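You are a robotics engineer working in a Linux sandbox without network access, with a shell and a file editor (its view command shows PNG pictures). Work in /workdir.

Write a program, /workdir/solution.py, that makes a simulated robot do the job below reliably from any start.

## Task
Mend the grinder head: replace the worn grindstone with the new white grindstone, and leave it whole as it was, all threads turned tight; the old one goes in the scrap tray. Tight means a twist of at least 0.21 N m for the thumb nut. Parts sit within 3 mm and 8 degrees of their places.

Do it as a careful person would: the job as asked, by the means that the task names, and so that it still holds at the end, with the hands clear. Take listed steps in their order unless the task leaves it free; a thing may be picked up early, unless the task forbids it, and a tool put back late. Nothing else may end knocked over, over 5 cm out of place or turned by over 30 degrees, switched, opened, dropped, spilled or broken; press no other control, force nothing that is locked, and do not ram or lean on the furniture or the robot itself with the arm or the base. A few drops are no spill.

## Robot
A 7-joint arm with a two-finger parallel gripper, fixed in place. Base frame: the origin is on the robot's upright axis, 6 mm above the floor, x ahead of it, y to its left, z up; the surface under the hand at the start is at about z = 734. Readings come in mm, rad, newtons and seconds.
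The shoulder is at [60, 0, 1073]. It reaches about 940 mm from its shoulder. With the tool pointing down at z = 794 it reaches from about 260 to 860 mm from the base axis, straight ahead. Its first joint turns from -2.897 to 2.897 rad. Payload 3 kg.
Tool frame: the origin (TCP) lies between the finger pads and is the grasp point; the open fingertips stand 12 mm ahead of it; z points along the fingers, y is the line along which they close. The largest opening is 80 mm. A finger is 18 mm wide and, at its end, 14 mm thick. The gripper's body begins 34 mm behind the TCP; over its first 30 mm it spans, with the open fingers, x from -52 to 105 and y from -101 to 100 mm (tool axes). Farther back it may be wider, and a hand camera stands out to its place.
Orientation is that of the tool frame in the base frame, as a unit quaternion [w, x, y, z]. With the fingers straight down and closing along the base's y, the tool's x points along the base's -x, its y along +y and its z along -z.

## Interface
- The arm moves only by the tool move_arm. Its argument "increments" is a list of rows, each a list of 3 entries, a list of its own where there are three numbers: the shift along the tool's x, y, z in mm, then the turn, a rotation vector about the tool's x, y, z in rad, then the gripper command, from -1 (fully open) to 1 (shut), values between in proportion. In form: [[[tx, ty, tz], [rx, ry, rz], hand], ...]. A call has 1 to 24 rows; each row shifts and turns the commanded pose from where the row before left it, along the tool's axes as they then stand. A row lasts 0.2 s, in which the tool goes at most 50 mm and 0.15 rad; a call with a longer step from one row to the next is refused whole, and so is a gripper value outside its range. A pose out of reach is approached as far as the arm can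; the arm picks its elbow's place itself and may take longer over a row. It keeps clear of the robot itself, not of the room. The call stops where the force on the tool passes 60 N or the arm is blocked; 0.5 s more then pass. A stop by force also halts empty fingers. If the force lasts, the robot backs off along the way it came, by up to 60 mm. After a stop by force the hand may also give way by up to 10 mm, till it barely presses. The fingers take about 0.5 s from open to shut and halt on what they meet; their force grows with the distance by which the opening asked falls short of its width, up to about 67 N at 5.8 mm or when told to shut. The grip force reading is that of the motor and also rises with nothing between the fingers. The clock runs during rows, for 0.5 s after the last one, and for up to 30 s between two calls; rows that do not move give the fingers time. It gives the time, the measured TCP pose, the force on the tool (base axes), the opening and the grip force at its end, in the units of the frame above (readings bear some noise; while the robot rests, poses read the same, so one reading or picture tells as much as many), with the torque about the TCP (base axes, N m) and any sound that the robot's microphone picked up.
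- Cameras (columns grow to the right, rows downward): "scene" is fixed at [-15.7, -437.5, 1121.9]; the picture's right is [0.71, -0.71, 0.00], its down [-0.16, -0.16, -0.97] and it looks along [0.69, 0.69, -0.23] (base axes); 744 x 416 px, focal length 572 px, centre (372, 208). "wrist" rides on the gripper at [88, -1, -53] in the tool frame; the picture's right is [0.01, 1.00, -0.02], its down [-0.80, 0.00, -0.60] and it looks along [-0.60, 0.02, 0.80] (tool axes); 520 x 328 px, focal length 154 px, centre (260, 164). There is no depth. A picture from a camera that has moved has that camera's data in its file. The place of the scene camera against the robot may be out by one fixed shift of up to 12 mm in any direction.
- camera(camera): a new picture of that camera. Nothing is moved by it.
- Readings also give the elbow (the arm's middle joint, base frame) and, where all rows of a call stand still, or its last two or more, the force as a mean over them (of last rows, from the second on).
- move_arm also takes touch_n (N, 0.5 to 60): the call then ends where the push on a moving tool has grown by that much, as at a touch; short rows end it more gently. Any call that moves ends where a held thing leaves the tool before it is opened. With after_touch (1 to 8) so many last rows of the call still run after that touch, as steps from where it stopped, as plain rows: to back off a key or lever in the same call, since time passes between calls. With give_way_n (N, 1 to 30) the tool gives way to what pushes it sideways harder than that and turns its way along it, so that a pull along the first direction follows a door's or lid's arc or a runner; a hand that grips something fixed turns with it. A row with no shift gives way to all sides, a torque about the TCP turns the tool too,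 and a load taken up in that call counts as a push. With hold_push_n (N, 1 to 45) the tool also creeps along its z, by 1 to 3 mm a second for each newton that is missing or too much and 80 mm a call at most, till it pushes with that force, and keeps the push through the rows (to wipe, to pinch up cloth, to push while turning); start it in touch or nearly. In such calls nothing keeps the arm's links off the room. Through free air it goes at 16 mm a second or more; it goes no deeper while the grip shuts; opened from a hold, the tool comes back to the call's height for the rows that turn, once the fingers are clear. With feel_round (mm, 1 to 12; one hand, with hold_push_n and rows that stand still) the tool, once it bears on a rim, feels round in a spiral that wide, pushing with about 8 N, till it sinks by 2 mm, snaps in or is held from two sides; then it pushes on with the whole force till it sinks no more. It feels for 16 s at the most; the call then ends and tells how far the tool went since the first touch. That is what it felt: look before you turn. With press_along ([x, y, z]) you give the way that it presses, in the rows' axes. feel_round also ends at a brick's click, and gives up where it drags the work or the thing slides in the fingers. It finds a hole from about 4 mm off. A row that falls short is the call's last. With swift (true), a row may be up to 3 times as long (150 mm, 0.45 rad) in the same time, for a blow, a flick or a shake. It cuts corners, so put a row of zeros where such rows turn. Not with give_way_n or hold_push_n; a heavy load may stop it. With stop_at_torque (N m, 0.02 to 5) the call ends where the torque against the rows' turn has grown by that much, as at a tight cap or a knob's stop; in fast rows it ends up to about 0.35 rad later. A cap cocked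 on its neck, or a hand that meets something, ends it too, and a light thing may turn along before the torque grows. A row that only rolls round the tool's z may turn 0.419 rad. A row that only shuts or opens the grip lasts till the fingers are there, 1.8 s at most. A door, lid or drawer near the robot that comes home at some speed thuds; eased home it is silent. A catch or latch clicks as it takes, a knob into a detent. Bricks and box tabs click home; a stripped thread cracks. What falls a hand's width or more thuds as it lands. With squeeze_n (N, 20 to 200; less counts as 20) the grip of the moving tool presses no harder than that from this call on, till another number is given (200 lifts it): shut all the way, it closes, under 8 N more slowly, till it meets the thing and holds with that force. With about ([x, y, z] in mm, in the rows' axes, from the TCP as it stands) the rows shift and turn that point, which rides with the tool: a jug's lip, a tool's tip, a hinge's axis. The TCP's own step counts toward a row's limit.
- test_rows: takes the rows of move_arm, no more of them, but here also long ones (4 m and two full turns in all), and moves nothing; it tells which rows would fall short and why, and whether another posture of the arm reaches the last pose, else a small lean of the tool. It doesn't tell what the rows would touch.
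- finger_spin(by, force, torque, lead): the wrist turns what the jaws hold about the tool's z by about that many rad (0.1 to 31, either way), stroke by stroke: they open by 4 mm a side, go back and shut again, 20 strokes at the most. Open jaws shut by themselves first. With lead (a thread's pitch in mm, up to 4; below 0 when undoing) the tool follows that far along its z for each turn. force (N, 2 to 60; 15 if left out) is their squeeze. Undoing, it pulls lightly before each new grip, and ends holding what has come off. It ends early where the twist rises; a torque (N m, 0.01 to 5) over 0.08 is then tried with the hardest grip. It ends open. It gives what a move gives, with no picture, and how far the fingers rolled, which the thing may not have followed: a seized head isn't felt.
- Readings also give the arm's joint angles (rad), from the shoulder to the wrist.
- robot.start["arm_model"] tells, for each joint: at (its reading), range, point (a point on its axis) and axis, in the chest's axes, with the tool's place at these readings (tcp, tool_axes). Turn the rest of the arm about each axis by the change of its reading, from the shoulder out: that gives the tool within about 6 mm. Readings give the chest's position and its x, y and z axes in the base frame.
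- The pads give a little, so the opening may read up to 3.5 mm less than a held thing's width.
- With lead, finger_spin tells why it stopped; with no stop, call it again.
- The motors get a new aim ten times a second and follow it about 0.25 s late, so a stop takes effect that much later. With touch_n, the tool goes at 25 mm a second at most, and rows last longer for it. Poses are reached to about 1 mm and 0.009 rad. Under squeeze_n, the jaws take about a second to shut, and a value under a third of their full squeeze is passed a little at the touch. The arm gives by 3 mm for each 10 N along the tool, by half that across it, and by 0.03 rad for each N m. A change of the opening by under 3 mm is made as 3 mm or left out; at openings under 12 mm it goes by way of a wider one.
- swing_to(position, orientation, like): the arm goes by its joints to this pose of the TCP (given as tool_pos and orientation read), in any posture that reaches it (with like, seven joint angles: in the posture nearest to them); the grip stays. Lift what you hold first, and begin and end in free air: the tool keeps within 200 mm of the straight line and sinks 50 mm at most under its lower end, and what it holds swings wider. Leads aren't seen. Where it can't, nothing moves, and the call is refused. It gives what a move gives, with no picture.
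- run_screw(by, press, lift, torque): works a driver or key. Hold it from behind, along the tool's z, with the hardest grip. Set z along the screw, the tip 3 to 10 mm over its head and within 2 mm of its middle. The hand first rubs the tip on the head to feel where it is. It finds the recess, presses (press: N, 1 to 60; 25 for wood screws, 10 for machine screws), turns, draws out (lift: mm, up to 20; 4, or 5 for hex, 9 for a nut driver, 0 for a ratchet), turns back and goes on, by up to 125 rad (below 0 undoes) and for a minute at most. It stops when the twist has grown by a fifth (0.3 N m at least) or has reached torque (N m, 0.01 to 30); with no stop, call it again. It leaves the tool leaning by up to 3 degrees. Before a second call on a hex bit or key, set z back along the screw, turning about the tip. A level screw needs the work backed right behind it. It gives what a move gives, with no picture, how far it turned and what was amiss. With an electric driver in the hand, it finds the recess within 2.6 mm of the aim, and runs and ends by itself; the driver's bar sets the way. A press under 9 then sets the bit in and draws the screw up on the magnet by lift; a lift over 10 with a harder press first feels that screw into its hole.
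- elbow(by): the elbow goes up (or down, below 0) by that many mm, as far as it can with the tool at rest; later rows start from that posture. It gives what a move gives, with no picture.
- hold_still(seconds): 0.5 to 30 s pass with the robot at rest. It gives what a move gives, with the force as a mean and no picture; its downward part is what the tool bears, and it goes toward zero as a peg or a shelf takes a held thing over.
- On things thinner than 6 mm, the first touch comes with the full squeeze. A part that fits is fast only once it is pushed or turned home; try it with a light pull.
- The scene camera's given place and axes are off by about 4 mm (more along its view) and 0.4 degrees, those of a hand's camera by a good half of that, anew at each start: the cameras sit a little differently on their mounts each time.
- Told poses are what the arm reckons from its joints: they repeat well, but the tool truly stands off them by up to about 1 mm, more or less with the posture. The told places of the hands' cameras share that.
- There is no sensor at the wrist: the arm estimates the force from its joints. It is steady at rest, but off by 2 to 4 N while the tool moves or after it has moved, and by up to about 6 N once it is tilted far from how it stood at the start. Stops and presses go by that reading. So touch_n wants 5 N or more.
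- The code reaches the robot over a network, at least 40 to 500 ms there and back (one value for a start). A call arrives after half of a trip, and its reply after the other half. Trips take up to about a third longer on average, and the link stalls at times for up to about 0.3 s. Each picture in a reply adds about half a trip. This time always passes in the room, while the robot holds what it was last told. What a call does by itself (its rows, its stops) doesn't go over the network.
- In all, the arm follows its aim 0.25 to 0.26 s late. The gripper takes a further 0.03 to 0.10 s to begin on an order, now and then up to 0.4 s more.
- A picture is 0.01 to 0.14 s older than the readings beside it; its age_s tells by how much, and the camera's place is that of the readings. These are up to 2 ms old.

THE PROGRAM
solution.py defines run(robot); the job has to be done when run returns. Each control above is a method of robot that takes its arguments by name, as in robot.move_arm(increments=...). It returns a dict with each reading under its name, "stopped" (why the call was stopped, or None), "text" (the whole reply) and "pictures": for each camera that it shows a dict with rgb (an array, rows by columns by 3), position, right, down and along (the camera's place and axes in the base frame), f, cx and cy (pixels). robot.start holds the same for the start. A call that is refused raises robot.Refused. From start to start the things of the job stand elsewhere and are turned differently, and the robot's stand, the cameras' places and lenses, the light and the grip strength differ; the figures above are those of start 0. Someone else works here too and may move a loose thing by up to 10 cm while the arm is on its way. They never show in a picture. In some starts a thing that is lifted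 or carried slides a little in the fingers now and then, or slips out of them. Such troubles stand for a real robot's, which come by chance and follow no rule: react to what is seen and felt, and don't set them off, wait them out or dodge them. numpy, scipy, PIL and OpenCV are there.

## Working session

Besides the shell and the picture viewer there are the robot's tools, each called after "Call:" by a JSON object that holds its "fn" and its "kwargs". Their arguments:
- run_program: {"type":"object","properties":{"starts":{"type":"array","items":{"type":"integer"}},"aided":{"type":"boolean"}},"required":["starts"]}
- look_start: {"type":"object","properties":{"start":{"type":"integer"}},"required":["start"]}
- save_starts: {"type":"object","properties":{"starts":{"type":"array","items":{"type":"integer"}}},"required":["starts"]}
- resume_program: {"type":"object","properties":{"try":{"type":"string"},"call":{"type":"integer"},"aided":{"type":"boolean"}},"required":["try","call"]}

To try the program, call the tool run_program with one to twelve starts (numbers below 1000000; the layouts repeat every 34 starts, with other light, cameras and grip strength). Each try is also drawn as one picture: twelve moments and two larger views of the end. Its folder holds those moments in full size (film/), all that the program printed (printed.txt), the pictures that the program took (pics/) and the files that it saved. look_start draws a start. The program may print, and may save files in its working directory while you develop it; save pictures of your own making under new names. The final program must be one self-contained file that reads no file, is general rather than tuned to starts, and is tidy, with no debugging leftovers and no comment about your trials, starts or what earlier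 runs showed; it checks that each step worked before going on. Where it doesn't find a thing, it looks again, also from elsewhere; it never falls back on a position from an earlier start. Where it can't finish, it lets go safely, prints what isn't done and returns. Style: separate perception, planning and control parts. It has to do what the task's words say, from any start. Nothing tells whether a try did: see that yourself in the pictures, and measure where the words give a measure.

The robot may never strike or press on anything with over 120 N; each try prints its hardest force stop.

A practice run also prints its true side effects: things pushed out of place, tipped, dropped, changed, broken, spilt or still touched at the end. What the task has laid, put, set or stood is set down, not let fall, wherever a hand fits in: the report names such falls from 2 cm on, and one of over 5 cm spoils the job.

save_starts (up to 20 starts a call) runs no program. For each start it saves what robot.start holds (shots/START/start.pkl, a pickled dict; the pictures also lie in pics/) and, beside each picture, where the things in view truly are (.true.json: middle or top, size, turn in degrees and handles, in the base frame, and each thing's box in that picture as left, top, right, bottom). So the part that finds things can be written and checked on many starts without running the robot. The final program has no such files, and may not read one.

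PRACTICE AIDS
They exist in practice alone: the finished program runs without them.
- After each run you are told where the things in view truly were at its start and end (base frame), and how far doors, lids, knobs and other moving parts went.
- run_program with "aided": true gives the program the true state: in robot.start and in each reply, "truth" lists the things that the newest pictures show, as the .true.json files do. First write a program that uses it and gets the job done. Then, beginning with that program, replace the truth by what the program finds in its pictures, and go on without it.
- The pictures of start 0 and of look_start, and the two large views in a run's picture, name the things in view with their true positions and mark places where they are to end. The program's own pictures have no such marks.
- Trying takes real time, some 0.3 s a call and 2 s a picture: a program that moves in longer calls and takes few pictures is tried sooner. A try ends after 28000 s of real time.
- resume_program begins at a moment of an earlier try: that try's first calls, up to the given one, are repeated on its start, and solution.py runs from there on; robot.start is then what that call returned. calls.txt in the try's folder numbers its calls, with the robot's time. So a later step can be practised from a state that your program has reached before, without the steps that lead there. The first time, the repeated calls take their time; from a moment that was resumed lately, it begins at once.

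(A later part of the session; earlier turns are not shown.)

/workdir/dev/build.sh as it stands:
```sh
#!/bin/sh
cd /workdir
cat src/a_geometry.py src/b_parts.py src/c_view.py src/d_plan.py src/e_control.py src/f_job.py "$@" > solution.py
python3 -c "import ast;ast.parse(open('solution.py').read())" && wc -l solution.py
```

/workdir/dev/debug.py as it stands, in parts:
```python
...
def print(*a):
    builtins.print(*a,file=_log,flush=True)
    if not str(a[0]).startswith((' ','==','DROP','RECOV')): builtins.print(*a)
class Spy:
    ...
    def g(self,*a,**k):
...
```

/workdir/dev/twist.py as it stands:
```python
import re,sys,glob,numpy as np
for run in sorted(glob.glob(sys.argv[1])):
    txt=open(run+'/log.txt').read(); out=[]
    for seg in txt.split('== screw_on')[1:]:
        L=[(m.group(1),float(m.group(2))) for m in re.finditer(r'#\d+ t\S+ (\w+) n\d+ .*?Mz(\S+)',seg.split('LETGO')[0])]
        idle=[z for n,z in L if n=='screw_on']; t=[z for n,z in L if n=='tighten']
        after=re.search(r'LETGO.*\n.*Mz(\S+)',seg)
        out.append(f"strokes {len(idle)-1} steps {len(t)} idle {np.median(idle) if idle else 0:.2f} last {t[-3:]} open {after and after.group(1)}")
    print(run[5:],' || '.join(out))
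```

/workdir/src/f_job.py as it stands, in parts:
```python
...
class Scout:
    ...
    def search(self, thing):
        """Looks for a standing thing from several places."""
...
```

Call:
{"fn": "run_program", "kwargs": {"starts": [80,81,82,83,84,85,86,87,88,89]}}

```text
start 80: the program ran to its end; ended at 694 s after 313 calls; force stops 0; side effects: none; picture: runs/042_start80/film.png
truly, at the start (base frame, mm): white grindstone middle [699.0, 249.0, 747.0], turned 15.0 degrees; feed auger middle [559.0, 426.0, 836.0], turned -50.0 degrees; upper grinding plate middle [559.0, 426.0, 817.0], turned -50.0 degrees; throat cover middle [559.0, 426.0, 840.0], turned -50.0 degrees; thumb nut middle [512.0, 483.0, 835.0], turned 111.0 degrees; thumb nut middle [606.0, 369.0, 833.0], turned -50.0 degrees; millhead scrap top [326.0, 505.0, 736.0], turned -49.0 degrees
truly, at the end (base frame, mm): feed auger middle [559.0, 426.0, 836.0], turned -49.0 degrees; upper grinding plate middle [560.0, 426.0, 817.0], turned -50.0 degrees; throat cover middle [560.0, 426.0, 840.0], turned -50.0 degrees; thumb nut middle [512.0, 483.0, 833.0], turned 49.0 degrees; thumb nut middle [606.0, 369.0, 833.0], turned 47.0 degrees; worn grindstone middle [327.0, 506.0, 751.0], turned -29.0 degrees; millhead scrap top [326.0, 505.0, 736.0], turned -49.0 degrees; scrap tray middle [326.0, 505.0, 747.0], turned -49.0 degrees
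The grinder head is mended.

start 81: the program ran to its end; ended at 815 s after 341 calls; force stops 0; side effects: none; picture: runs/042_start81/film.png
truly, at the start (base frame, mm): white grindstone middle [610.0, 402.0, 760.0], turned -10.0 degrees; feed auger middle [570.0, 601.0, 846.0], turned -44.0 degrees; upper grinding plate middle [570.0, 601.0, 827.0], turned -44.0 degrees; throat cover middle [570.0, 601.0, 850.0], turned -44.0 degrees; thumb nut middle [518.0, 651.0, 843.0], turned -44.0 degrees; thumb nut middle [621.0, 551.0, 843.0], turned -44.0 degrees; millhead scrap top [344.0, 638.0, 750.0], turned -40.0 degrees
truly, at the end (base frame, mm): feed auger middle [570.0, 601.0, 846.0], turned -45.0 degrees; upper grinding plate middle [570.0, 601.0, 827.0], turned -44.0 degrees; throat cover middle [570.0, 601.0, 850.0], turned -44.0 degrees; thumb nut middle [518.0, 651.0, 843.0], turned 77.0 degrees; thumb nut middle [621.0, 551.0, 843.0], turned 63.0 degrees; worn grindstone middle [345.0, 637.0, 764.0], turned -20.0 degrees; millhead scrap top [344.0, 638.0, 750.0], turned -40.0 degrees; scrap tray middle [344.0, 638.0, 762.0], turned -40.0 degrees
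The grinder head is mended.

start 82: the program ran to its end; ended at 895 s after 365 calls; force stops 0; side effects: none; picture: runs/042_start82/film.png
truly, at the start (base frame, mm): white grindstone middle [350.0, 676.0, 749.0], turned 149.0 degrees; feed auger middle [478.0, 532.0, 837.0], turned -43.0 degrees; upper grinding plate middle [478.0, 532.0, 817.0], turned -43.0 degrees; throat cover middle [478.0, 532.0, 841.0], turned -43.0 degrees; thumb nut middle [425.0, 582.0, 836.0], turned -66.0 degrees; thumb nut middle [532.0, 483.0, 834.0], turned -43.0 degrees; millhead scrap top [637.0, 448.0, 738.0], turned -36.0 degrees; scrap tray middle [637.0, 448.0, 750.0], turned -36.0 degrees
truly, at the end (base frame, mm): feed auger middle [479.0, 533.0, 837.0], turned -43.0 degrees; upper grinding plate middle [479.0, 533.0, 817.0], turned -43.0 degrees; throat cover middle [478.0, 533.0, 841.0], turned -43.0 degrees; thumb nut middle [425.0, 582.0, 834.0], turned -117.0 degrees; thumb nut middle [532.0, 483.0, 834.0], turned -57.0 degrees; worn grindstone middle [637.0, 448.0, 753.0], turned 25.0 degrees; millhead scrap top [637.0, 448.0, 738.0], turned -36.0 degrees; scrap tray middle [637.0, 448.0, 750.0], turned -36.0 degrees
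!! SETBACK pick_from_table(white grindstone) the white grindstone is no longer where it was
!! SETBACK carry(left thumb nut) the arm was stopped on its way
The grinder head is mended.

start 83: the program ran to its end; ended at 616 s after 296 calls; force stops 0; side effects: none; picture: runs/042_start83/film.png
truly, at the start (base frame, mm): white grindstone middle [322.0, 257.0, 752.0], turned -98.0 degrees; feed auger middle [495.0, 489.0, 840.0], turned -52.0 degrees; upper grinding plate middle [495.0, 489.0, 821.0], turned -52.0 degrees; throat cover middle [495.0, 489.0, 844.0], turned -52.0 degrees; thumb nut middle [450.0, 547.0, 838.0], turned -88.0 degrees; thumb nut middle [541.0, 431.0, 837.0], turned -52.0 degrees; millhead scrap top [315.0, 688.0, 740.0], turned -73.0 degrees
truly, at the end (base frame, mm): feed auger middle [495.0, 489.0, 840.0], turned -53.0 degrees; upper grinding plate middle [496.0, 490.0, 821.0], turned -52.0 degrees; throat cover middle [496.0, 490.0, 844.0], turned -52.0 degrees; thumb nut middle [450.0, 547.0, 837.0], turned -33.0 degrees; thumb nut middle [541.0, 431.0, 837.0], turned 0.0 degrees; worn grindstone middle [316.0, 689.0, 755.0], turned -23.0 degrees; millhead scrap top [315.0, 688.0, 740.0], turned -73.0 degrees; scrap tray middle [315.0, 688.0, 751.0], turned -73.0 degrees
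The grinder head is mended.

start 84: the program ran to its end; ended at 604 s after 270 calls; force stops 0; side effects: none; picture: runs/042_start84/film.png
truly, at the start (base frame, mm): white grindstone middle [591.0, 386.0, 746.0], turned -36.0 degrees; upper grinding plate middle [537.0, 595.0, 812.0], turned -51.0 degrees; throat cover middle [537.0, 595.0, 834.0], turned -51.0 degrees; thumb nut middle [492.0, 650.0, 830.0], turned -112.0 degrees; thumb nut middle [581.0, 540.0, 829.0], turned 97.0 degrees; millhead scrap top [460.0, 776.0, 735.0], turned -60.0 degrees
truly, at the end (base frame, mm): feed auger middle [537.0, 595.0, 830.0], turned -52.0 degrees; upper grinding plate middle [537.0, 595.0, 812.0], turned -51.0 degrees; throat cover middle [537.0, 595.0, 834.0], turned -51.0 degrees; thumb nut middle [492.0, 650.0, 828.0], turned 10.0 degrees; thumb nut middle [581.0, 540.0, 828.0], turned 35.0 degrees; worn grindstone middle [455.0, 762.0, 750.0], turned -40.0 degrees; millhead scrap top [460.0, 776.0, 735.0], turned -60.0 degrees; scrap tray middle [460.0, 776.0, 747.0], turned -60.0 degrees
The grinder head is mended.

start 85: the program ran to its end; ended at 714 s after 321 calls; force stops 0; side effects: none; picture: runs/042_start85/film.png
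truly, at the start (base frame, mm): white grindstone middle [460.0, 218.0, 762.0], turned -159.0 degrees; feed auger middle [529.0, 436.0, 846.0], turned -50.0 degrees; upper grinding plate middle [529.0, 436.0, 828.0], turned -50.0 degrees; throat cover middle [529.0, 436.0, 850.0], turned -50.0 degrees; thumb nut middle [483.0, 490.0, 845.0], turned -64.0 degrees; thumb nut middle [574.0, 382.0, 844.0], turned 92.0 degrees; millhead scrap top [364.0, 371.0, 751.0], turned -78.0 degrees; scrap tray middle [364.0, 371.0, 763.0], turned -78.0 degrees
truly, at the end (base frame, mm): feed auger middle [529.0, 436.0, 846.0], turned -49.0 degrees; upper grinding plate middle [529.0, 436.0, 828.0], turned -50.0 degrees; throat cover middle [529.0, 436.0, 850.0], turned -50.0 degrees; thumb nut middle [483.0, 490.0, 843.0], turned 6.0 degrees; thumb nut middle [574.0, 382.0, 843.0], turned -36.0 degrees; worn grindstone middle [364.0, 371.0, 766.0], turned -48.0 degrees; millhead scrap top [364.0, 371.0, 751.0], turned -78.0 degrees; scrap tray middle [364.0, 371.0, 763.0], turned -78.0 degrees; leaflet middle [728.0, 635.0, 889.0], turned -66.0 degrees
The grinder head is mended.

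start 86: the program ran to its end; ended at 727 s after 325 calls; force stops 0; side effects: none; picture: runs/042_start86/film.png
truly, at the start (base frame, mm): white grindstone middle [539.0, 427.0, 761.0], turned -72.0 degrees; feed auger middle [420.0, 574.0, 846.0], turned -41.0 degrees; upper grinding plate middle [420.0, 574.0, 828.0], turned -41.0 degrees; throat cover middle [420.0, 574.0, 850.0], turned -41.0 degrees; thumb nut middle [366.0, 620.0, 844.0], turned 176.0 degrees; thumb nut middle [474.0, 527.0, 846.0], turned -54.0 degrees; millhead scrap top [231.0, 666.0, 751.0], turned -37.0 degrees; scrap tray middle [231.0, 666.0, 762.0], turned -37.0 degrees
truly, at the end (base frame, mm): feed auger middle [420.0, 574.0, 846.0], turned -41.0 degrees; upper grinding plate middle [421.0, 574.0, 828.0], turned -41.0 degrees; throat cover middle [420.0, 574.0, 850.0], turned -41.0 degrees; thumb nut middle [366.0, 620.0, 843.0], turned 81.0 degrees; thumb nut middle [474.0, 527.0, 843.0], turned 34.0 degrees; worn grindstone middle [233.0, 658.0, 765.0], turned -17.0 degrees; millhead scrap top [231.0, 666.0, 751.0], turned -37.0 degrees; scrap tray middle [231.0, 666.0, 762.0], turned -37.0 degrees
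!! SETBACK carry(upper plate) the arm was stopped on its way
The grinder head is mended.

start 87: the program ran to its end; ended at 675 s after 318 calls; force stops 0; side effects: none; picture: runs/042_start87/film.png
truly, at the start (base frame, mm): white grindstone middle [539.0, 366.0, 749.0], turned 95.0 degrees; feed auger middle [538.0, 584.0, 832.0], turned -43.0 degrees; upper grinding plate middle [538.0, 584.0, 814.0], turned -43.0 degrees; throat cover middle [538.0, 584.0, 836.0], turned -43.0 degrees; thumb nut middle [488.0, 631.0, 831.0], turned -91.0 degrees; thumb nut middle [589.0, 537.0, 829.0], turned -43.0 degrees; millhead scrap top [405.0, 725.0, 739.0], turned -44.0 degrees
truly, at the end (base frame, mm): feed auger middle [539.0, 584.0, 832.0], turned -44.0 degrees; upper grinding plate middle [539.0, 585.0, 814.0], turned -43.0 degrees; throat cover middle [539.0, 584.0, 836.0], turned -43.0 degrees; thumb nut middle [488.0, 631.0, 829.0], turned 7.0 degrees; thumb nut middle [589.0, 537.0, 829.0], turned 54.0 degrees; worn grindstone middle [402.0, 729.0, 753.0], turned -47.0 degrees; millhead scrap top [405.0, 726.0, 739.0], turned -44.0 degrees; scrap tray middle [405.0, 726.0, 750.0], turned -44.0 degrees; leaflet middle [716.0, 763.0, 872.0], turned -47.0 degrees
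The grinder head is mended.

start 88: the program ran to its end; ended at 612 s after 286 calls; force stops 0; side effects: none; picture: runs/042_start88/film.png
truly, at the start (base frame, mm): white grindstone middle [497.0, 430.0, 763.0], turned -2.0 degrees; upper grinding plate middle [554.0, 608.0, 829.0], turned -41.0 degrees; throat cover middle [554.0, 608.0, 852.0], turned -41.0 degrees; thumb nut middle [501.0, 654.0, 845.0], turned -41.0 degrees; thumb nut middle [607.0, 562.0, 846.0], turned 119.0 degrees; millhead scrap top [335.0, 662.0, 753.0], turned -22.0 degrees
truly, at the end (base frame, mm): feed auger middle [554.0, 608.0, 848.0], turned -41.0 degrees; upper grinding plate middle [554.0, 609.0, 829.0], turned -41.0 degrees; throat cover middle [554.0, 609.0, 852.0], turned -41.0 degrees; thumb nut middle [501.0, 654.0, 845.0], turned 49.0 degrees; thumb nut middle [607.0, 562.0, 845.0], turned 47.0 degrees; worn grindstone middle [335.0, 664.0, 767.0], turned -22.0 degrees; millhead scrap top [335.0, 662.0, 753.0], turned -22.0 degrees; scrap tray middle [335.0, 662.0, 764.0], turned -22.0 degrees
The grinder head is mended.

start 89: the program ran to its end; ended at 652 s after 310 calls; force stops 0; side effects: none; picture: runs/042_start89/film.png
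truly, at the start (base frame, mm): white grindstone middle [690.0, 408.0, 749.0], turned 79.0 degrees; feed auger middle [583.0, 538.0, 833.0], turned -48.0 degrees; upper grinding plate middle [583.0, 538.0, 815.0], turned -48.0 degrees; throat cover middle [583.0, 538.0, 837.0], turned -48.0 degrees; thumb nut middle [535.0, 590.0, 832.0], turned 90.0 degrees; thumb nut middle [630.0, 486.0, 833.0], turned -54.0 degrees; millhead scrap top [402.0, 695.0, 738.0], turned -26.0 degrees; scrap tray middle [402.0, 695.0, 748.0], turned -26.0 degrees
truly, at the end (base frame, mm): feed auger middle [583.0, 538.0, 833.0], turned -47.0 degrees; upper grinding plate middle [583.0, 538.0, 815.0], turned -48.0 degrees; throat cover middle [583.0, 538.0, 837.0], turned -48.0 degrees; thumb nut middle [535.0, 590.0, 830.0], turned -62.0 degrees; thumb nut middle [630.0, 486.0, 830.0], turned -18.0 degrees; worn grindstone middle [402.0, 696.0, 752.0], turned -26.0 degrees; millhead scrap top [402.0, 695.0, 738.0], turned -26.0 degrees; scrap tray middle [402.0, 695.0, 748.0], turned -26.0 degrees; leaflet middle [737.0, 696.0, 864.0], turned -49.0 degrees
The grinder head is mended.
```

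```bash
cd /workdir && python3 dev/twist.py 'runs/042*' | cut -c1-200 | head -24; grep -h -B2 SETBACK runs/042_start8[26]/log.txt | cut -c1-200; grep -l 'passed its limit' runs/042*/log.txt
```

```text
042_start80 strokes 11 steps 12 idle -0.01 last [0.29, 0.21, 0.05] open -0.06 || strokes 12 steps 31 idle -0.04 last [0.54, 0.73, 0.91] open -0.03
042_start81 strokes 15 steps 12 idle 0.01 last [0.36, 0.57, 0.76] open 0.05 || strokes 15 steps 3 idle -0.04 last [0.62, 0.74, 0.67] open -0.07
042_start82 strokes -1 steps 0 idle 0.00 last [] open None || strokes 15 steps 3 idle -0.05 last [0.69, 0.79, 0.87] open -0.01 || strokes 15 steps 11 idle -0.01 last [0.48, 0.55, 0.81] open 0.12
042_start83 strokes 11 steps 12 idle -0.10 last [0.52, 0.37, 0.2] open -0.22 || strokes 11 steps 4 idle -0.06 last [0.49, 0.66, 0.59] open -0.04
042_start84 strokes 12 steps 4 idle 0.10 last [0.72, 0.71, 0.55] open 0.06 || strokes 12 steps 3 idle 0.13 last [0.77, 0.55, 0.91] open 0.22
042_start85 strokes 14 steps 5 idle -0.03 last [0.8, 0.68, 0.41] open 0.12 || strokes 14 steps 9 idle -0.03 last [0.71, 1.27, 0.91] open 0.07
042_start86 strokes 13 steps 4 idle 0.08 last [0.73, 0.81, 0.75] open 0.17 || strokes 13 steps 11 idle 0.08 last [0.77, 0.59, 0.9] open 0.19
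042_start87 strokes 13 steps 6 idle -0.07 last [0.49, 0.63, 0.55] open -0.03 || strokes 13 steps 5 idle -0.11 last [0.48, 0.63, 0.69] open -0.12
042_start88 strokes 11 steps 4 idle 0.07 last [0.55, 0.58, 1.01] open 0.12 || strokes 11 steps 3 idle 0.01 last [0.61, 0.8, 0.52] open 0.01
042_start89 strokes 13 steps 3 idle -0.08 last [0.63, 0.78, 0.43] open 0.07 || strokes 13 steps 28 idle -0.01 last [0.15, 0.19, 0.25] open -0.26
  #162 picture v019 ['pick_from_table']
   standing q 0.07 [349.55 675.38 733.67] yaw -30.8 tilt 0.0 moved [ 0.06  0.09 -0.63]
!! SETBACK pick_from_table(white grindstone) the white grindstone is no longer where it was
--
== screw_on(left thumb nut) call 239
  #240 t536.7 carry n10 p[377.6, 584.7, 868.1] y164.4 l0 F[1.1, 0.2, -0.8] Mz0.0 g0.0/29.2 heard: thud | stopped in row 8: the held thing left the tool; the commanded pose is now the measured one
!! SETBACK carry(left thumb nut) the arm was stopped on its way
--
== slide_on(upper plate) call 177
  #178 t374.0 carry n16 p[439.4, 248.2, 877.1] y49.0 l0 F[-1.5, 2.7, 0.1] Mz-0.01 g0.0/25.0 stopped in row 4: the held thing left the tool; the commanded pose is now the measured one
!! SETBACK carry(upper plate) the arm was stopped on its way
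```

View /workdir/runs/042_start82/film.png

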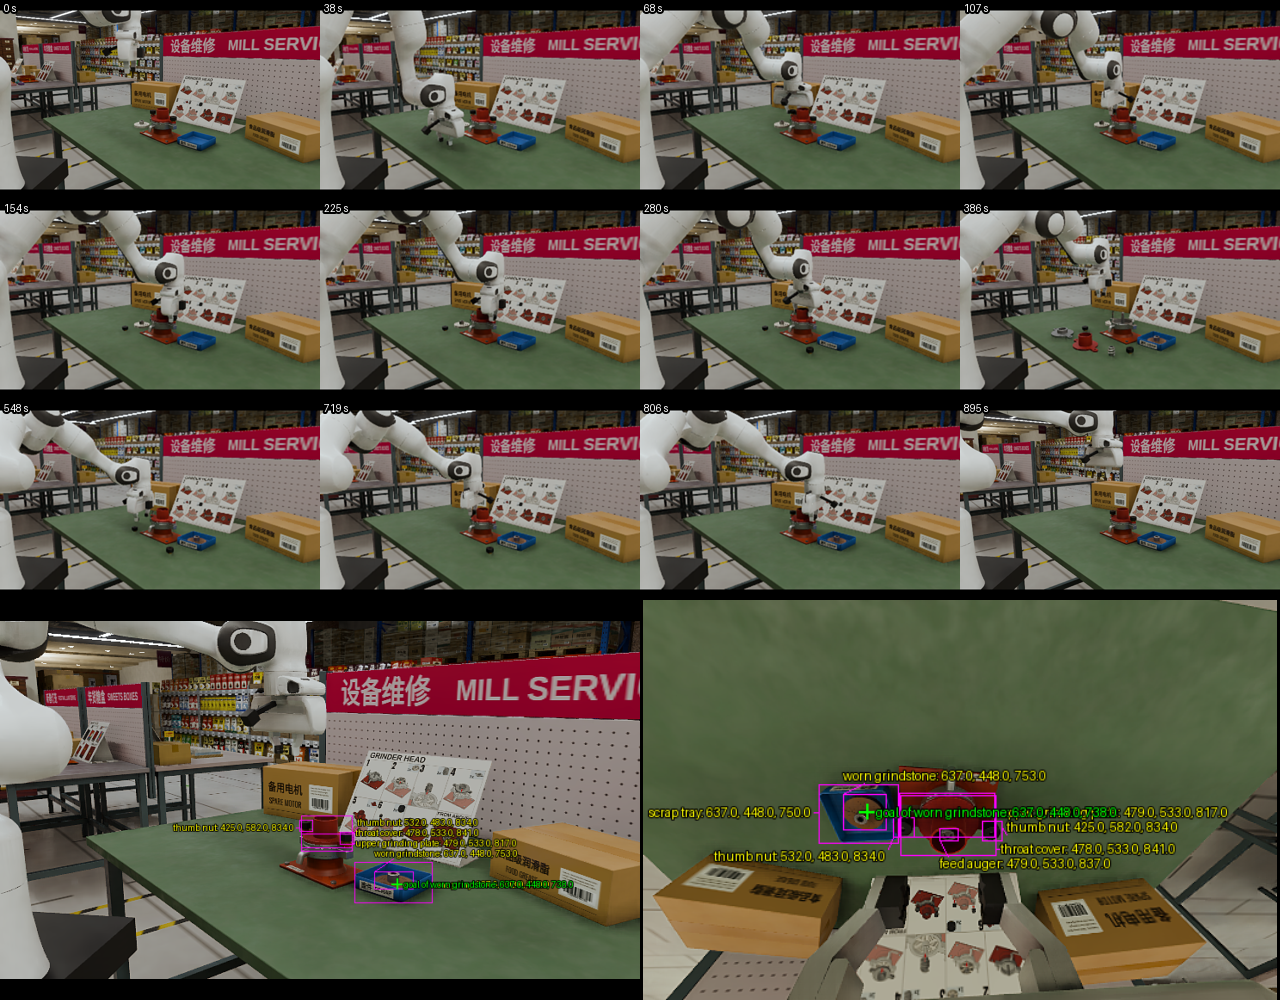

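```bash
cd /workdir && python3 - <<'E'
import re
for s in (80,83,89):
    out=[]
    L=open(f'runs/042_start{s}/log.txt').read().split('\n')
    for i,l in enumerate(L):
        m=re.search(r' (tighten|screw_on|let_go|regrip) n(\d+) p\[.*?, ([\d.]+)\] y([-\d.]+) .*Mz([-\d.]+) g([\d.]+)/([\d.]+)',l)
        if l.startswith('== fasten'): out.append('\n  '+l[3:25]+':')
        if m and (m[1]=='tighten' or any(' tighten n' in x for x in L[i-2:i+2])): out.append(f"{m[1][0] if m[1]!='tighten' else ''}[{float(m[4]):.0f}° {m[5]} g{m[6]}]")
    print(s,' '.join(out))
E
```

```text
80 
  fasten(left thumb nut): s[88° -0.12 g29.7] [85° 0.56 g29.7] [81° 0.58 g29.7] [77° 0.41 g29.7] [73° 0.3 g29.7] [69° 0.23 g29.7] [65° 0.23 g29.7] [61° 0.43 g29.7] [57° 0.53 g30.0] [53° 0.44 g30.0] [49° 0.29 g30.0] [45° 0.21 g30.0] [41° 0.05 g29.7] l[40° -0.06 g37.0] 
  fasten(right thumb nut: s[87° -0.48 g29.7] [85° 0.27 g29.7] [80° 0.3 g29.4] [76° 0.14 g29.7] [72° 0.04 g29.7] [68° 0.09 g29.7] [65° 0.27 g29.7] [61° 0.39 g29.7] [57° 0.35 g30.0] [52° 0.31 g30.0] [48° 0.11 g30.0] [44° -0.04 g30.0] [40° 0.25 g29.7] [37° 0.21 g29.7] [32° 0.28 g29.7] [28° 0.28 g29.7] [24° 0.11 g29.7] [20° 0.25 g29.7] [17° 0.37 g29.7] [13° 0.43 g30.0] [8° 0.25 g30.0] [4° 0.21 g30.0] [-0° 0.14 g30.0] [-4° 0.05 g29.7] [-8° 0.05 g29.7] [-12° 0.29 g29.7] [-16° 0.27 g29.7] [-20° 0.0 g29.7] [-24° 0.05 g29.7] r[158° -0.17 g30.7] s[156° -0.29 g30.4] [154° 0.54 g30.4] [150° 0.73 g30.4] [146° 0.91 g30.4] l[146° -0.03 g36.6]
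83 
  fasten(left thumb nut): s[31° -0.47 g30.0] [29° 0.37 g29.8] [25° 0.38 g30.0] [21° 0.41 g30.0] [17° 0.4 g30.2] [13° 0.27 g30.2] [9° 0.09 g30.2] [5° 0.17 g30.0] [1° 0.35 g29.8] [-3° 0.49 g29.8] [-7° 0.52 g30.0] [-11° 0.37 g30.0] [-16° 0.2 g29.8] l[-16° -0.22 g36.7] 
  fasten(right thumb nut: s[43° -0.26 g30.0] [41° 0.34 g29.8] [37° 0.49 g29.8] [33° 0.66 g29.8] [29° 0.59 g29.8] l[28° -0.04 g36.5]
89 
  fasten(left thumb nut): s[26° -0.27 g29.0] [23° 0.63 g29.0] [19° 0.78 g29.0] [16° 0.43 g29.0] l[14° 0.07 g35.0] 
  fasten(right thumb nut: s[43° 0.12 g29.0] [39° -0.06 g29.0] [35° -0.12 g29.0] [31° -0.02 g29.0] [27° -0.19 g29.0] [23° -0.07 g29.0] [19° -0.02 g29.0] [15° -0.04 g29.0] [11° -0.15 g29.0] [7° -0.11 g29.0] [3° -0.03 g29.0] [-1° -0.1 g29.0] [-5° -0.12 g29.0] [-9° -0.09 g29.0] [-13° -0.1 g29.0] [-17° -0.09 g29.0] [-21° -0.25 g29.0] r[159° 0.01 g29.0] s[28° -0.23 g29.0] [25° 0.46 g29.0] [21° 0.24 g29.0] [18° 0.55 g29.0] [14° 0.52 g29.2] [9° 0.39 g29.5] [5° 0.6 g29.5] [1° 0.52 g29.2] [-3° 0.33 g29.0] [-7° 0.3 g29.0] [-11° 0.15 g29.2] [-15° 0.19 g29.5] [-19° 0.25 g29.5] l[-20° -0.26 g35.5]
```

```bash
cd /workdir && grep -h -o 'heard: [a-z ,]*' runs/0[234]*/log.txt | sort | uniq -c; cp -r src src_v5; dev/build.sh; python3 -m pyflakes solution.py 2>&1 | head; awk 'length>100' solution.py; grep -n -i -E 'truth|pickle|open\(|print\(|trial|start [0-9]|debug|todo' solution.py; python3 - <<'E'
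import ast,re,collections
s=open('/workdir/solution.py').read(); t=ast.parse(s)
words=collections.Counter(re.findall(r'[A-Za-z_]\w*',s))
for n in ast.walk(t):
    names=[]
    if isinstance(n,(ast.FunctionDef,ast.ClassDef)): names=[n.name]
    elif isinstance(n,ast.Assign): names=[x.id for x in n.targets if isinstance(x,ast.Name)]
    for k in names:
        if words[k]<2 and not k.startswith('__'): print('unused',k)
E
sed -n '/^class Regrip/,/^def tipping_way/p' solution.py
```

```text
     29 heard: thud
     10 heard: thud 
      1 heard: thud, thud
2117 solution.py
python3.13: No module named pyflakes
586:        trials = [unpack(state + nudge) for nudge in [0, *(1e-3 * np.eye(len(free)))]]
587:        place, size, _ = trials[0]
596:                               for p, s, mount in trials]
2100:            print("The grinder head is mended.")
2103:            print(f"Stopped: {setback}. Not done: {', '.join(left)}.")
2117:    print(f"Stopped: {trouble}. Nothing is done.")
class Regrip:
    """A grip of a fallen part, and how far it lets the part be tipped towards upright."""
    entry: np.ndarray            # where the open jaws come down
    tool: np.ndarray             # where they shut
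    held: np.ndarray
    width: float
    handle: Handle
    landing: np.ndarray          # the part's pose when it is put down again, at the origin

    @property
    def open_gap(self):
        return min(FULL_GAP, self.width + 14)


def least_tilt(part, held, gap, most_lean):
    """The most upright pose in which a hand that holds a part so can rest it on a table."""
    fingers = inverse(held)
    axis = np.cross(UP, fingers[:3, 2]) + 1e-9
    for tilt in np.arange(max(0, lean_of(fingers) - most_lean), lean_of(fingers) + 0.04, 0.04):
        place = rested(part.hull, pose(turn=tilt * axis / np.linalg.norm(axis)), 0)
        if hand_bottom(place @ fingers, gap) > -1:
            break
    return place


def poses_at(hold, gap, floor, most_lift):
    """Hand poses all round the y axis of a hold, raised a little where they'd meet the floor."""
    for swing in np.radians(np.arange(0, 360, 4)):
        for tool in spun(hold @ pose(turn=(0, swing, 0)), 2):
            if lean_of(tool) < 1.05:
                lift = max(0, floor + 1.5 - hand_bottom(tool, gap))
                if lift < most_lift:
                    yield shifted(tool, lift * UP)


def pushed_on(part, entry):
    """The open jaws moved towards the middle of a part till they meet its sides."""
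    local = inverse(part.place) @ entry
    points, inward = finger_points(local, FULL_GAP), -at_height(local[:3, 3], 0)
    for shift in np.linspace(np.zeros(3), inward - 12 * unit(inward), 16):
        if clearance(points + shift, part.solids) < -0.3:
            break
    return part.place @ shifted(local, shift)


def regrips(part, floor):
    """All grips of a part as it lies that keep the hand off the floor.

    A part that is wider than the jaws stays in them only if the fingers stand square to it.
    """
    levelled = part.place @ upright((0, 0, 0), np.arctan2(part.place[2, 1], part.place[2, 0]))
    for handle in part.handles:
        width, frame = handle.width * part.scale, part.place if handle.hinges else levelled
        most_lift = 2 if handle.hinges or handle.tapers else 11
        for hold in handle.poses:
            hold = frame @ pose(hold[:3, 3] * part.scale, hold[:3, :3])
            for entry in poses_at(hold, width + 14, floor, most_lift):
                square = entry[:3, 2] @ part.place[:3, 2] > np.cos(0.1)
                if handle.tapers and 2 * part.radius > FULL_GAP + 1.7 and not square:
                    continue
                tool = pushed_on(part, entry) if handle.tapers else entry
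                for place in part.either_end_up(part.place):
                    yield Regrip(entry, tool, inverse(tool) @ place, width, handle, place)


def plan_regrips(part, bench, reach):
    """Grips by which a fallen part can be taken up and set more upright, the best first."""
    others, rise = bench.pillars(part), part.lowest(part.place)[2] - bench.z - 1
    floor = bench.z + (rise + 7 if part.small and rise > 40 else np.clip(rise, 0, 7))
    ranking = []
    for grip in regrips(part, floor):
        points = hand_points(grip.entry, grip.open_gap)
        points = np.vstack([points, points - 30 * grip.tool[:3, 2]])
        room = clearance(transform(inverse(part.place), points), part.solids) + 1
        if room < 2 or not reach.allows(grip.tool):
            continue
        shut = finger_points(grip.tool, grip.width)
        room = min(room, clearance(np.vstack([points, shut]), others))
        if room < -4:
            continue
        landing = least_tilt(part, grip.held, grip.open_gap, 1.5 if grip.handle.tapers else 1.15)
        most_tilt = max(0.3, tilt_of(grip.landing) - 0.9) if part.small else MOST_TILT
        on_rim = grip.handle.tapers and abs(tilt_of(landing) - np.pi / 2) < 0.02
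        if tilt_of(landing) < most_tilt or on_rim:
            grip.landing = landing
        skew = abs(grip.tool[2, 1]) * (15 if grip.handle.hinges else 4)
        ranking.append((4 * min(room, 1) + min(room, 5) - 9 * tilt_of(grip.landing)
                        - lean_of(grip.tool) - skew, grip))
    return [grip for _, grip in sorted(ranking, key=lambda entry: -entry[0])]


def tipping_way(part, grip, landing, floor):
```

```bash
cd /workdir && sed -i 's/\btrials\b/variants/g' src/c_view.py && dev/build.sh && awk 'length>100' solution.py; grep -n variants solution.py; md5sum solution.py
```

```text
2117 solution.py
586:        variants = [unpack(state + nudge) for nudge in [0, *(1e-3 * np.eye(len(free)))]]
587:        place, size, _ = variants[0]
596:                               for p, s, mount in variants]
cbf656be44e8606a562a73c60cf3064d  solution.py
```

Call:
{"fn": "run_program", "kwargs": {"starts": [90,91,92,93,94,95,96,97,98,99,100,101]}}

```text
start 90: the program ran to its end; ended at 705 s after 305 calls; force stops 0; side effects: none; picture: runs/043_start90/film.png
truly, at the start (base frame, mm): white grindstone middle [540.0, 322.0, 752.0], turned -11.0 degrees; upper grinding plate middle [560.0, 590.0, 820.0], turned -45.0 degrees; throat cover middle [560.0, 590.0, 842.0], turned -45.0 degrees; thumb nut middle [509.0, 641.0, 836.0], turned 77.0 degrees; thumb nut middle [610.0, 539.0, 838.0], turned -83.0 degrees; millhead scrap top [360.0, 658.0, 742.0], turned -49.0 degrees
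truly, at the end (base frame, mm): feed auger middle [560.0, 590.0, 839.0], turned -46.0 degrees; upper grinding plate middle [560.0, 591.0, 820.0], turned -45.0 degrees; throat cover middle [560.0, 590.0, 842.0], turned -45.0 degrees; thumb nut middle [509.0, 641.0, 836.0], turned 69.0 degrees; thumb nut middle [610.0, 539.0, 836.0], turned 92.0 degrees; worn grindstone middle [361.0, 649.0, 757.0], turned -28.0 degrees; millhead scrap top [360.0, 658.0, 742.0], turned -49.0 degrees; scrap tray middle [360.0, 658.0, 754.0], turned -49.0 degrees
The grinder head is mended.

start 91: the program ran to its end; ended at 720 s after 316 calls; force stops 0; side effects: none; picture: runs/043_start91/film.png
truly, at the start (base frame, mm): white grindstone middle [628.0, 397.0, 759.0], turned 64.0 degrees; feed auger middle [482.0, 588.0, 844.0], turned -48.0 degrees; upper grinding plate middle [482.0, 588.0, 825.0], turned -48.0 degrees; throat cover middle [482.0, 588.0, 847.0], turned -48.0 degrees; thumb nut middle [436.0, 641.0, 843.0], turned -118.0 degrees; thumb nut middle [529.0, 536.0, 841.0], turned -48.0 degrees; millhead scrap top [315.0, 746.0, 749.0], turned -37.0 degrees
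truly, at the end (base frame, mm): feed auger middle [482.0, 589.0, 844.0], turned -105.0 degrees; upper grinding plate middle [482.0, 589.0, 825.0], turned -48.0 degrees; throat cover middle [483.0, 589.0, 847.0], turned -48.0 degrees; thumb nut middle [436.0, 641.0, 841.0], turned -6.0 degrees; thumb nut middle [529.0, 536.0, 841.0], turned 79.0 degrees; worn grindstone middle [315.0, 745.0, 763.0], turned -15.0 degrees; millhead scrap top [315.0, 746.0, 749.0], turned -37.0 degrees; scrap tray middle [315.0, 746.0, 760.0], turned -37.0 degrees; leaflet middle [697.0, 700.0, 872.0], turned -44.0 degrees
The grinder head is mended.

start 92: the program ran to its end; ended at 697 s after 312 calls; force stops 0; side effects: none; picture: runs/043_start92/film.png
truly, at the start (base frame, mm): white grindstone middle [526.0, 472.0, 753.0], turned -124.0 degrees; feed auger middle [419.0, 660.0, 835.0], turned -40.0 degrees; upper grinding plate middle [419.0, 660.0, 817.0], turned -40.0 degrees; throat cover middle [419.0, 660.0, 839.0], turned -40.0 degrees; thumb nut middle [366.0, 704.0, 832.0], turned -40.0 degrees; thumb nut middle [472.0, 616.0, 834.0], turned -130.0 degrees; millhead scrap top [214.0, 738.0, 743.0], turned -7.0 degrees
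truly, at the end (base frame, mm): feed auger middle [419.0, 661.0, 835.0], turned -40.0 degrees; upper grinding plate middle [419.0, 661.0, 817.0], turned -40.0 degrees; throat cover middle [419.0, 661.0, 839.0], turned -40.0 degrees; thumb nut middle [366.0, 704.0, 832.0], turned 40.0 degrees; thumb nut middle [472.0, 616.0, 832.0], turned -46.0 degrees; worn grindstone middle [214.0, 740.0, 757.0], turned -8.0 degrees; millhead scrap top [214.0, 738.0, 743.0], turned -7.0 degrees; scrap tray middle [214.0, 738.0, 754.0], turned -7.0 degrees
The grinder head is mended.

start 93: the program ran to its end; ended at 743 s after 328 calls; force stops 0; side effects: none; picture: runs/043_start93/film.png
truly, at the start (base frame, mm): white grindstone middle [659.0, 300.0, 757.0], turned -82.0 degrees; upper grinding plate middle [580.0, 495.0, 821.0], turned -48.0 degrees; throat cover middle [580.0, 495.0, 843.0], turned -48.0 degrees; thumb nut middle [534.0, 546.0, 838.0], turned 60.0 degrees; thumb nut middle [626.0, 444.0, 837.0], turned -144.0 degrees; millhead scrap top [380.0, 514.0, 747.0], turned -40.0 degrees
truly, at the end (base frame, mm): feed auger middle [580.0, 494.0, 839.0], turned -48.0 degrees; upper grinding plate middle [580.0, 495.0, 821.0], turned -48.0 degrees; throat cover middle [580.0, 495.0, 843.0], turned -48.0 degrees; thumb nut middle [534.0, 546.0, 837.0], turned -68.0 degrees; thumb nut middle [626.0, 444.0, 837.0], turned -79.0 degrees; worn grindstone middle [381.0, 515.0, 761.0], turned -30.0 degrees; millhead scrap top [380.0, 514.0, 747.0], turned -40.0 degrees; scrap tray middle [380.0, 514.0, 759.0], turned -40.0 degrees
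The grinder head is mended.

start 94: the program ran to its end; ended at 729 s after 320 calls; force stops 0; side effects: none; picture: runs/043_start94/film.png
truly, at the start (base frame, mm): white grindstone middle [505.0, 463.0, 749.0], turned -173.0 degrees; upper grinding plate middle [424.0, 651.0, 815.0], turned -40.0 degrees; throat cover middle [424.0, 651.0, 837.0], turned -40.0 degrees; thumb nut middle [371.0, 696.0, 831.0], turned 93.0 degrees; thumb nut middle [478.0, 605.0, 831.0], turned 89.0 degrees; millhead scrap top [214.0, 781.0, 739.0], turned -56.0 degrees
truly, at the end (base frame, mm): feed auger middle [425.0, 651.0, 834.0], turned -41.0 degrees; upper grinding plate middle [425.0, 651.0, 815.0], turned -40.0 degrees; throat cover middle [425.0, 651.0, 837.0], turned -40.0 degrees; thumb nut middle [371.0, 696.0, 831.0], turned 29.0 degrees; thumb nut middle [478.0, 605.0, 831.0], turned 20.0 degrees; worn grindstone middle [213.0, 782.0, 753.0], turned -16.0 degrees; millhead scrap top [214.0, 781.0, 739.0], turned -56.0 degrees; scrap tray middle [214.0, 781.0, 749.0], turned -56.0 degrees; leaflet middle [554.0, 848.0, 874.0], turned -51.0 degrees
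The grinder head is mended.

start 95: the program ran to its end; ended at 664 s after 311 calls; force stops 0; side effects: none; picture: runs/043_start95/film.png
truly, at the start (base frame, mm): white grindstone middle [477.0, 400.0, 750.0], turned -158.0 degrees; upper grinding plate middle [347.0, 583.0, 817.0], turned -2.0 degrees; throat cover middle [347.0, 583.0, 839.0], turned -2.0 degrees; thumb nut middle [276.0, 585.0, 833.0], turned 160.0 degrees; thumb nut middle [417.0, 581.0, 832.0], turned -2.0 degrees; millhead scrap top [144.0, 658.0, 740.0], turned -29.0 degrees; scrap tray middle [144.0, 658.0, 752.0], turned -29.0 degrees
truly, at the end (base frame, mm): feed auger middle [347.0, 583.0, 835.0], turned -2.0 degrees; upper grinding plate middle [347.0, 584.0, 817.0], turned -2.0 degrees; throat cover middle [347.0, 584.0, 839.0], turned -2.0 degrees; thumb nut middle [276.0, 585.0, 832.0], turned 74.0 degrees; thumb nut middle [417.0, 581.0, 832.0], turned 78.0 degrees; worn grindstone middle [144.0, 660.0, 755.0], turned -9.0 degrees; millhead scrap top [144.0, 658.0, 740.0], turned -29.0 degrees; scrap tray middle [144.0, 658.0, 752.0], turned -29.0 degrees
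The grinder head is mended.

start 96: the program ran to its end; ended at 730 s after 335 calls; force stops 0; side effects: none; picture: runs/043_start96/film.png
truly, at the start (base frame, mm): white grindstone middle [532.0, 387.0, 748.0], turned 22.0 degrees; feed auger middle [565.0, 533.0, 833.0], turned -49.0 degrees; upper grinding plate middle [565.0, 533.0, 814.0], turned -49.0 degrees; throat cover middle [565.0, 533.0, 837.0], turned -49.0 degrees; thumb nut middle [518.0, 587.0, 830.0], turned -49.0 degrees; thumb nut middle [611.0, 478.0, 831.0], turned 72.0 degrees; millhead scrap top [395.0, 726.0, 737.0], turned -82.0 degrees
truly, at the end (base frame, mm): feed auger middle [565.0, 533.0, 833.0], turned -50.0 degrees; upper grinding plate middle [565.0, 533.0, 814.0], turned -49.0 degrees; throat cover middle [565.0, 533.0, 837.0], turned -49.0 degrees; thumb nut middle [518.0, 587.0, 830.0], turned 80.0 degrees; thumb nut middle [611.0, 478.0, 830.0], turned 24.0 degrees; worn grindstone middle [393.0, 725.0, 751.0], turned -21.0 degrees; millhead scrap top [395.0, 727.0, 737.0], turned -82.0 degrees; scrap tray middle [395.0, 727.0, 748.0], turned -82.0 degrees
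The grinder head is mended.

start 97: the program ran to its end; ended at 692 s after 315 calls; force stops 0; side effects: none; picture: runs/043_start97/film.png
truly, at the start (base frame, mm): white grindstone middle [614.0, 334.0, 749.0], turned -47.0 degrees; feed auger middle [500.0, 547.0, 834.0], turned -45.0 degrees; upper grinding plate middle [500.0, 547.0, 815.0], turned -45.0 degrees; throat cover middle [500.0, 547.0, 838.0], turned -45.0 degrees; thumb nut middle [450.0, 597.0, 834.0], turned 3.0 degrees; thumb nut middle [550.0, 497.0, 833.0], turned 6.0 degrees; millhead scrap top [363.0, 737.0, 739.0], turned -74.0 degrees
truly, at the end (base frame, mm): feed auger middle [500.0, 548.0, 834.0], turned 15.0 degrees; upper grinding plate middle [500.0, 548.0, 815.0], turned -45.0 degrees; throat cover middle [500.0, 548.0, 838.0], turned -45.0 degrees; thumb nut middle [450.0, 597.0, 831.0], turned 2.0 degrees; thumb nut middle [550.0, 497.0, 831.0], turned 0.0 degrees; worn grindstone middle [361.0, 735.0, 753.0], turned -25.0 degrees; millhead scrap top [363.0, 737.0, 739.0], turned -74.0 degrees; scrap tray middle [363.0, 737.0, 749.0], turned -74.0 degrees
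The grinder head is mended.

start 98: the program ran to its end; ended at 681 s after 304 calls; force stops 0; side effects: none; picture: runs/043_start98/film.png
truly, at the start (base frame, mm): white grindstone middle [661.0, 381.0, 750.0], turned -20.0 degrees; feed auger middle [491.0, 574.0, 839.0], turned -44.0 degrees; upper grinding plate middle [491.0, 574.0, 820.0], turned -44.0 degrees; throat cover middle [491.0, 574.0, 843.0], turned -44.0 degrees; thumb nut middle [438.0, 625.0, 836.0], turned -44.0 degrees; thumb nut middle [545.0, 523.0, 836.0], turned -44.0 degrees; millhead scrap top [277.0, 659.0, 739.0], turned -14.0 degrees; scrap tray middle [277.0, 659.0, 751.0], turned -14.0 degrees
truly, at the end (base frame, mm): feed auger middle [491.0, 575.0, 839.0], turned -44.0 degrees; upper grinding plate middle [492.0, 574.0, 820.0], turned -44.0 degrees; throat cover middle [492.0, 575.0, 843.0], turned -44.0 degrees; thumb nut middle [438.0, 625.0, 836.0], turned 81.0 degrees; thumb nut middle [545.0, 523.0, 836.0], turned 85.0 degrees; worn grindstone middle [278.0, 659.0, 754.0], turned -15.0 degrees; millhead scrap top [277.0, 659.0, 739.0], turned -14.0 degrees; scrap tray middle [277.0, 659.0, 751.0], turned -14.0 degrees; leaflet middle [682.0, 722.0, 877.0], turned -54.0 degrees
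The grinder head is mended.

start 99: the program ran to its end; ended at 601 s after 269 calls; force stops 0; side effects: none; picture: runs/043_start99/film.png
truly, at the start (base frame, mm): white grindstone middle [451.0, 401.0, 750.0], turned -100.0 degrees; upper grinding plate middle [411.0, 659.0, 818.0], turned -43.0 degrees; throat cover middle [411.0, 659.0, 842.0], turned -43.0 degrees; thumb nut middle [358.0, 709.0, 836.0], turned -52.0 degrees; thumb nut middle [465.0, 609.0, 836.0], turned -88.0 degrees; millhead scrap top [193.0, 750.0, 739.0], turned -6.0 degrees
truly, at the end (base frame, mm): feed auger middle [412.0, 659.0, 838.0], turned -44.0 degrees; upper grinding plate middle [412.0, 659.0, 818.0], turned -43.0 degrees; throat cover middle [412.0, 660.0, 842.0], turned -43.0 degrees; thumb nut middle [358.0, 709.0, 835.0], turned -65.0 degrees; thumb nut middle [465.0, 609.0, 835.0], turned 76.0 degrees; worn grindstone middle [194.0, 753.0, 754.0], turned -6.0 degrees; millhead scrap top [193.0, 750.0, 739.0], turned -6.0 degrees; scrap tray middle [193.0, 750.0, 749.0], turned -6.0 degrees
The grinder head is mended.

start 100: the program ran to its end; ended at 890 s after 357 calls; force stops 0; side effects: none; picture: runs/043_start100/film.png
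truly, at the start (base frame, mm): white grindstone middle [522.0, 238.0, 748.0], turned 97.0 degrees; upper grinding plate middle [524.0, 498.0, 815.0], turned -50.0 degrees; throat cover middle [524.0, 498.0, 837.0], turned -50.0 degrees; thumb nut middle [479.0, 552.0, 830.0], turned -50.0 degrees; thumb nut middle [569.0, 443.0, 832.0], turned 96.0 degrees; millhead scrap top [349.0, 657.0, 738.0], turned -78.0 degrees
truly, at the end (base frame, mm): feed auger middle [524.0, 498.0, 833.0], turned -49.0 degrees; upper grinding plate middle [524.0, 498.0, 815.0], turned -50.0 degrees; throat cover middle [525.0, 498.0, 837.0], turned -50.0 degrees; thumb nut middle [479.0, 552.0, 830.0], turned 34.0 degrees; thumb nut middle [569.0, 443.0, 830.0], turned -3.0 degrees; worn grindstone middle [344.0, 654.0, 752.0], turned -18.0 degrees; millhead scrap top [349.0, 657.0, 738.0], turned -78.0 degrees; scrap tray middle [349.0, 657.0, 749.0], turned -78.0 degrees
The grinder head is mended.

start 101: the program ran to its end; ended at 799 s after 316 calls; force stops 0; side effects: none; picture: runs/043_start101/film.png
truly, at the start (base frame, mm): white grindstone middle [348.0, 494.0, 757.0], turned 135.0 degrees; upper grinding plate middle [372.0, 653.0, 826.0], turned -39.0 degrees; throat cover middle [372.0, 653.0, 850.0], turned -39.0 degrees; thumb nut middle [315.0, 699.0, 845.0], turned -133.0 degrees; thumb nut middle [429.0, 606.0, 845.0], turned 177.0 degrees; millhead scrap top [169.0, 762.0, 746.0], turned -69.0 degrees; scrap tray middle [169.0, 762.0, 757.0], turned -69.0 degrees
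truly, at the end (base frame, mm): feed auger middle [372.0, 653.0, 846.0], turned -38.0 degrees; upper grinding plate middle [372.0, 653.0, 826.0], turned -39.0 degrees; throat cover middle [372.0, 653.0, 850.0], turned -39.0 degrees; thumb nut middle [315.0, 699.0, 843.0], turned -4.0 degrees; thumb nut middle [429.0, 606.0, 843.0], turned -46.0 degrees; worn grindstone middle [170.0, 761.0, 761.0], turned -9.0 degrees; millhead scrap top [169.0, 762.0, 746.0], turned -69.0 degrees; scrap tray middle [169.0, 762.0, 757.0], turned -69.0 degrees
The grinder head is mended.
```

```bash
cd /workdir && md5sum solution.py runs/043_start101/solution.py; ls runs/043_start90/film runs/043_start90/pics | tr '\n' ' ' | cut -c1-700; echo; for s in $(seq 90 101); do echo "$s pics $(ls runs/043_start$s/pics/*.png | wc -l) tests $(grep -c test_rows runs/043_start$s/calls.txt) $(awk '{printf "%s", substr($4,1,1)}' runs/043_start$s/calls.txt | sed -E 's/m{12,}/_/g')"; done
```

```text
cbf656be44e8606a562a73c60cf3064d  solution.py
cbf656be44e8606a562a73c60cf3064d  runs/043_start101/solution.py
runs/043_start90/film: 00_0s.png 01_22s.png 02_61s.png 03_86s.png 04_113s.png 05_172s.png 06_222s.png 07_312s.png 08_387s.png 09_484s.png 10_665s.png 11_705s.png  runs/043_start90/pics: 000_scene.json 000_scene.png 000_wrist.json 000_wrist.png 001_scene.json 001_scene.png 002_wrist.json 002_wrist.png 005_wrist.json 005_wrist.png 008_wrist.json 008_wrist.png 011_wrist.json 011_wrist.png 014_wrist.json 014_wrist.png 016_wrist.json 016_wrist.png 020_wrist.json 020_wrist.png 025_wrist.json 025_wrist.png 081_wrist.json 081_wrist.png 121_wrist.json 121_wrist.png 132_wrist.json 132_wrist.png 144_wrist.json 144_wrist.png 155_wrist.json 155_wrist.png 166_wrist.json 166_wrist.png 168_wrist.json 168_wr

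90 pics 44 tests 0 ccmcmcmcmcmcmmcmmmc_c_cmmmmmmmmmcmmmmmmmmmcmmmmmmmmmcmmmmmmmmmcmcmmmmmcmcmmcmcmmcmmmmmcmmcmcmmcmmmmmcmmcmcmmcmmmmmcmmcmcmmcmmmmmcmmcmcmmc_cmmcmcmmc_c
91 pics 55 tests 0 ccmcmcmcmcmcmmcmmmc_c_cmmmmmmmmmcmmmmmmmmmcmmmmmmmmmcmmmmmmmmmcmcmmmmmcmcmmcmcmmcmmmmmcmmcmmmmcmcmcmcmmcmcmcmcmcmmcmmcmcmmcmmmmmcmmcmcmmcmmmmmcmmcmcmmcmmmmmcmmcmcmmc_cmmcmcmmc_c
92 pics 44 tests 0 ccmcmcmcmcmcmmcmmmc_c_cmmmmmmmmmcmmmmmmmmmcmmmmmmmmmcmmmmmmmmmcmcmmmmmcmcmmcmcmmcmmmmmcmmcmcmmcmmmmmcmmcmcmmcmmmmmcmmcmcmmcmmmmmcmmcmcmmc_cmmcmcmmc_c
93 pics 44 tests 0 ccmcmcmcmcmcmmcmmmc_c_cmmmmmmmmmcmmmmmmmmmcmmmmmmmmmcmmmmmmmmmcmcmmmmmcmcmmcmcmmcmmmmmcmmcmcmmcmmmmmcmmcmcmmcmmmmmcmmcmcmmcmmmmmcmmcmcmmc_cmmcmcmmc_c
94 pics 44 tests 0 ccmcmcmcmcmcmmcmmmc_c_cmmmmmmmmmcmmmmmmmmmcmmmmmmmmmcmmmmmmmmmcmcmmmmmcmcmmcmcmmcmmmmmcmmcmcmmcmmmmmcmmcmcmmcmmmmmcmmcmcmmcmmmmmcmmcmcmmc_cmmcmcmmc_c
95 pics 51 tests 0 ccmcmcmcmcmcmmcmmmc_c_cmmmmmmmmmcmmmmmmmmmcmmmmmmmmmcmmmmmmmmmcmcmcmmmmmcmcmmcmcmmcmmmmmcmmcmcmmcmmmmmcmmcmmmmcmcmcmcmcmmcmcmmcmmmmmcmmcmcmmcmmmmmcmmcmcmmc_cmmcmcmmc_c
96 pics 44 tests 0 ccmcmcmcmcmcmmcmmmc_c_cmmmmmmmmmcmmmmmmmmmcmmmmmmmmmcmmmmmmmmmcmcmmmmmcmcmmcmcmmcmmmmmcmmcmcmmcmmmmmcmmcmcmmcmmmmmcmmcmcmmcmmmmmcmmcmcmmc_cmmcmcmmc_c
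97 pics 48 tests 0 ccmcmcmcmcmcmmcmmmc_c_cmmmmmmmmmcmmmmmmmmmcmmmmmmmmmcmmmmmmmmmcmcmmmmmcmcmmcmcmmcmmmmmcmmcmcmmcmmmmmcmmcmcmmcmmmcmmmcmmmcmmmcmmmmmcmmcmcmmcmmmmmcmmcmcmmc_cmmcmcmmc_c
98 pics 49 tests 0 ccmcmcmcmcmcmmcmmmc_c_cmmmmmmmmmcmmmmmmmmmcmmmmmmmmmmmcmcmcmcmcmmmmmmcmmmmmmmmmcmcmmmmmcmcmmcmcmmcmmmmmmcmmcmcmmcmmmmmcmmcmcmmcmmmmmcmmcmcmmcmmmmmcmmcmcmmc_cmmcmcmmc_c
99 pics 44 tests 0 ccmcmcmcmcmcmmcmmmc_c_cmmmmmmmmmcmmmmmmmmmcmmmmmmmmmcmmmmmmmmmcmcmmmmmcmcmmcmcmmcmmmmmmcmmcmcmmcmmmmmcmmcmcmmcmmmmmcmmcmcmmcmmmmmcmmcmcmmc_cmmcmcmmc_c
100 pics 66 tests 0 ccmcmcmcmcmcmmcmmmc_c_cmmmmmmmmmcmmmmmmmmmcmmmmmmmmmcmmmmmmmmmcmcmmmmmcmcmmcmcmmcmmmmmcmmcmcmmcmmmmmcmmcmcmmmmmcmcmcmcmcmmcmmmmcmcmcmcmmcmcmcmcmcmcmmcmcmmcmmmmmcmmcmcmmcmmmmmcmmcmcmmc_cmmcmcmmcmmmcmmmcmmmcmmmc_c
101 pics 55 tests 0 ccmcmcmcmcmcmmcmmmc_c_cmmmmmmmmmcmmmmmmmmmcmmmmmmmmmcmmmmmmmmmcmcmmmmmcmcmmcmcmmcmmmmmmcmmcmmmmcmcmcmcmcmcmcmcmcmmcmmcmcmmcmmmmmcmmcmcmmcmmmmmcmmcmcmmcmmmmmcmmcmcmmc_cmmcmcmmc_c
```

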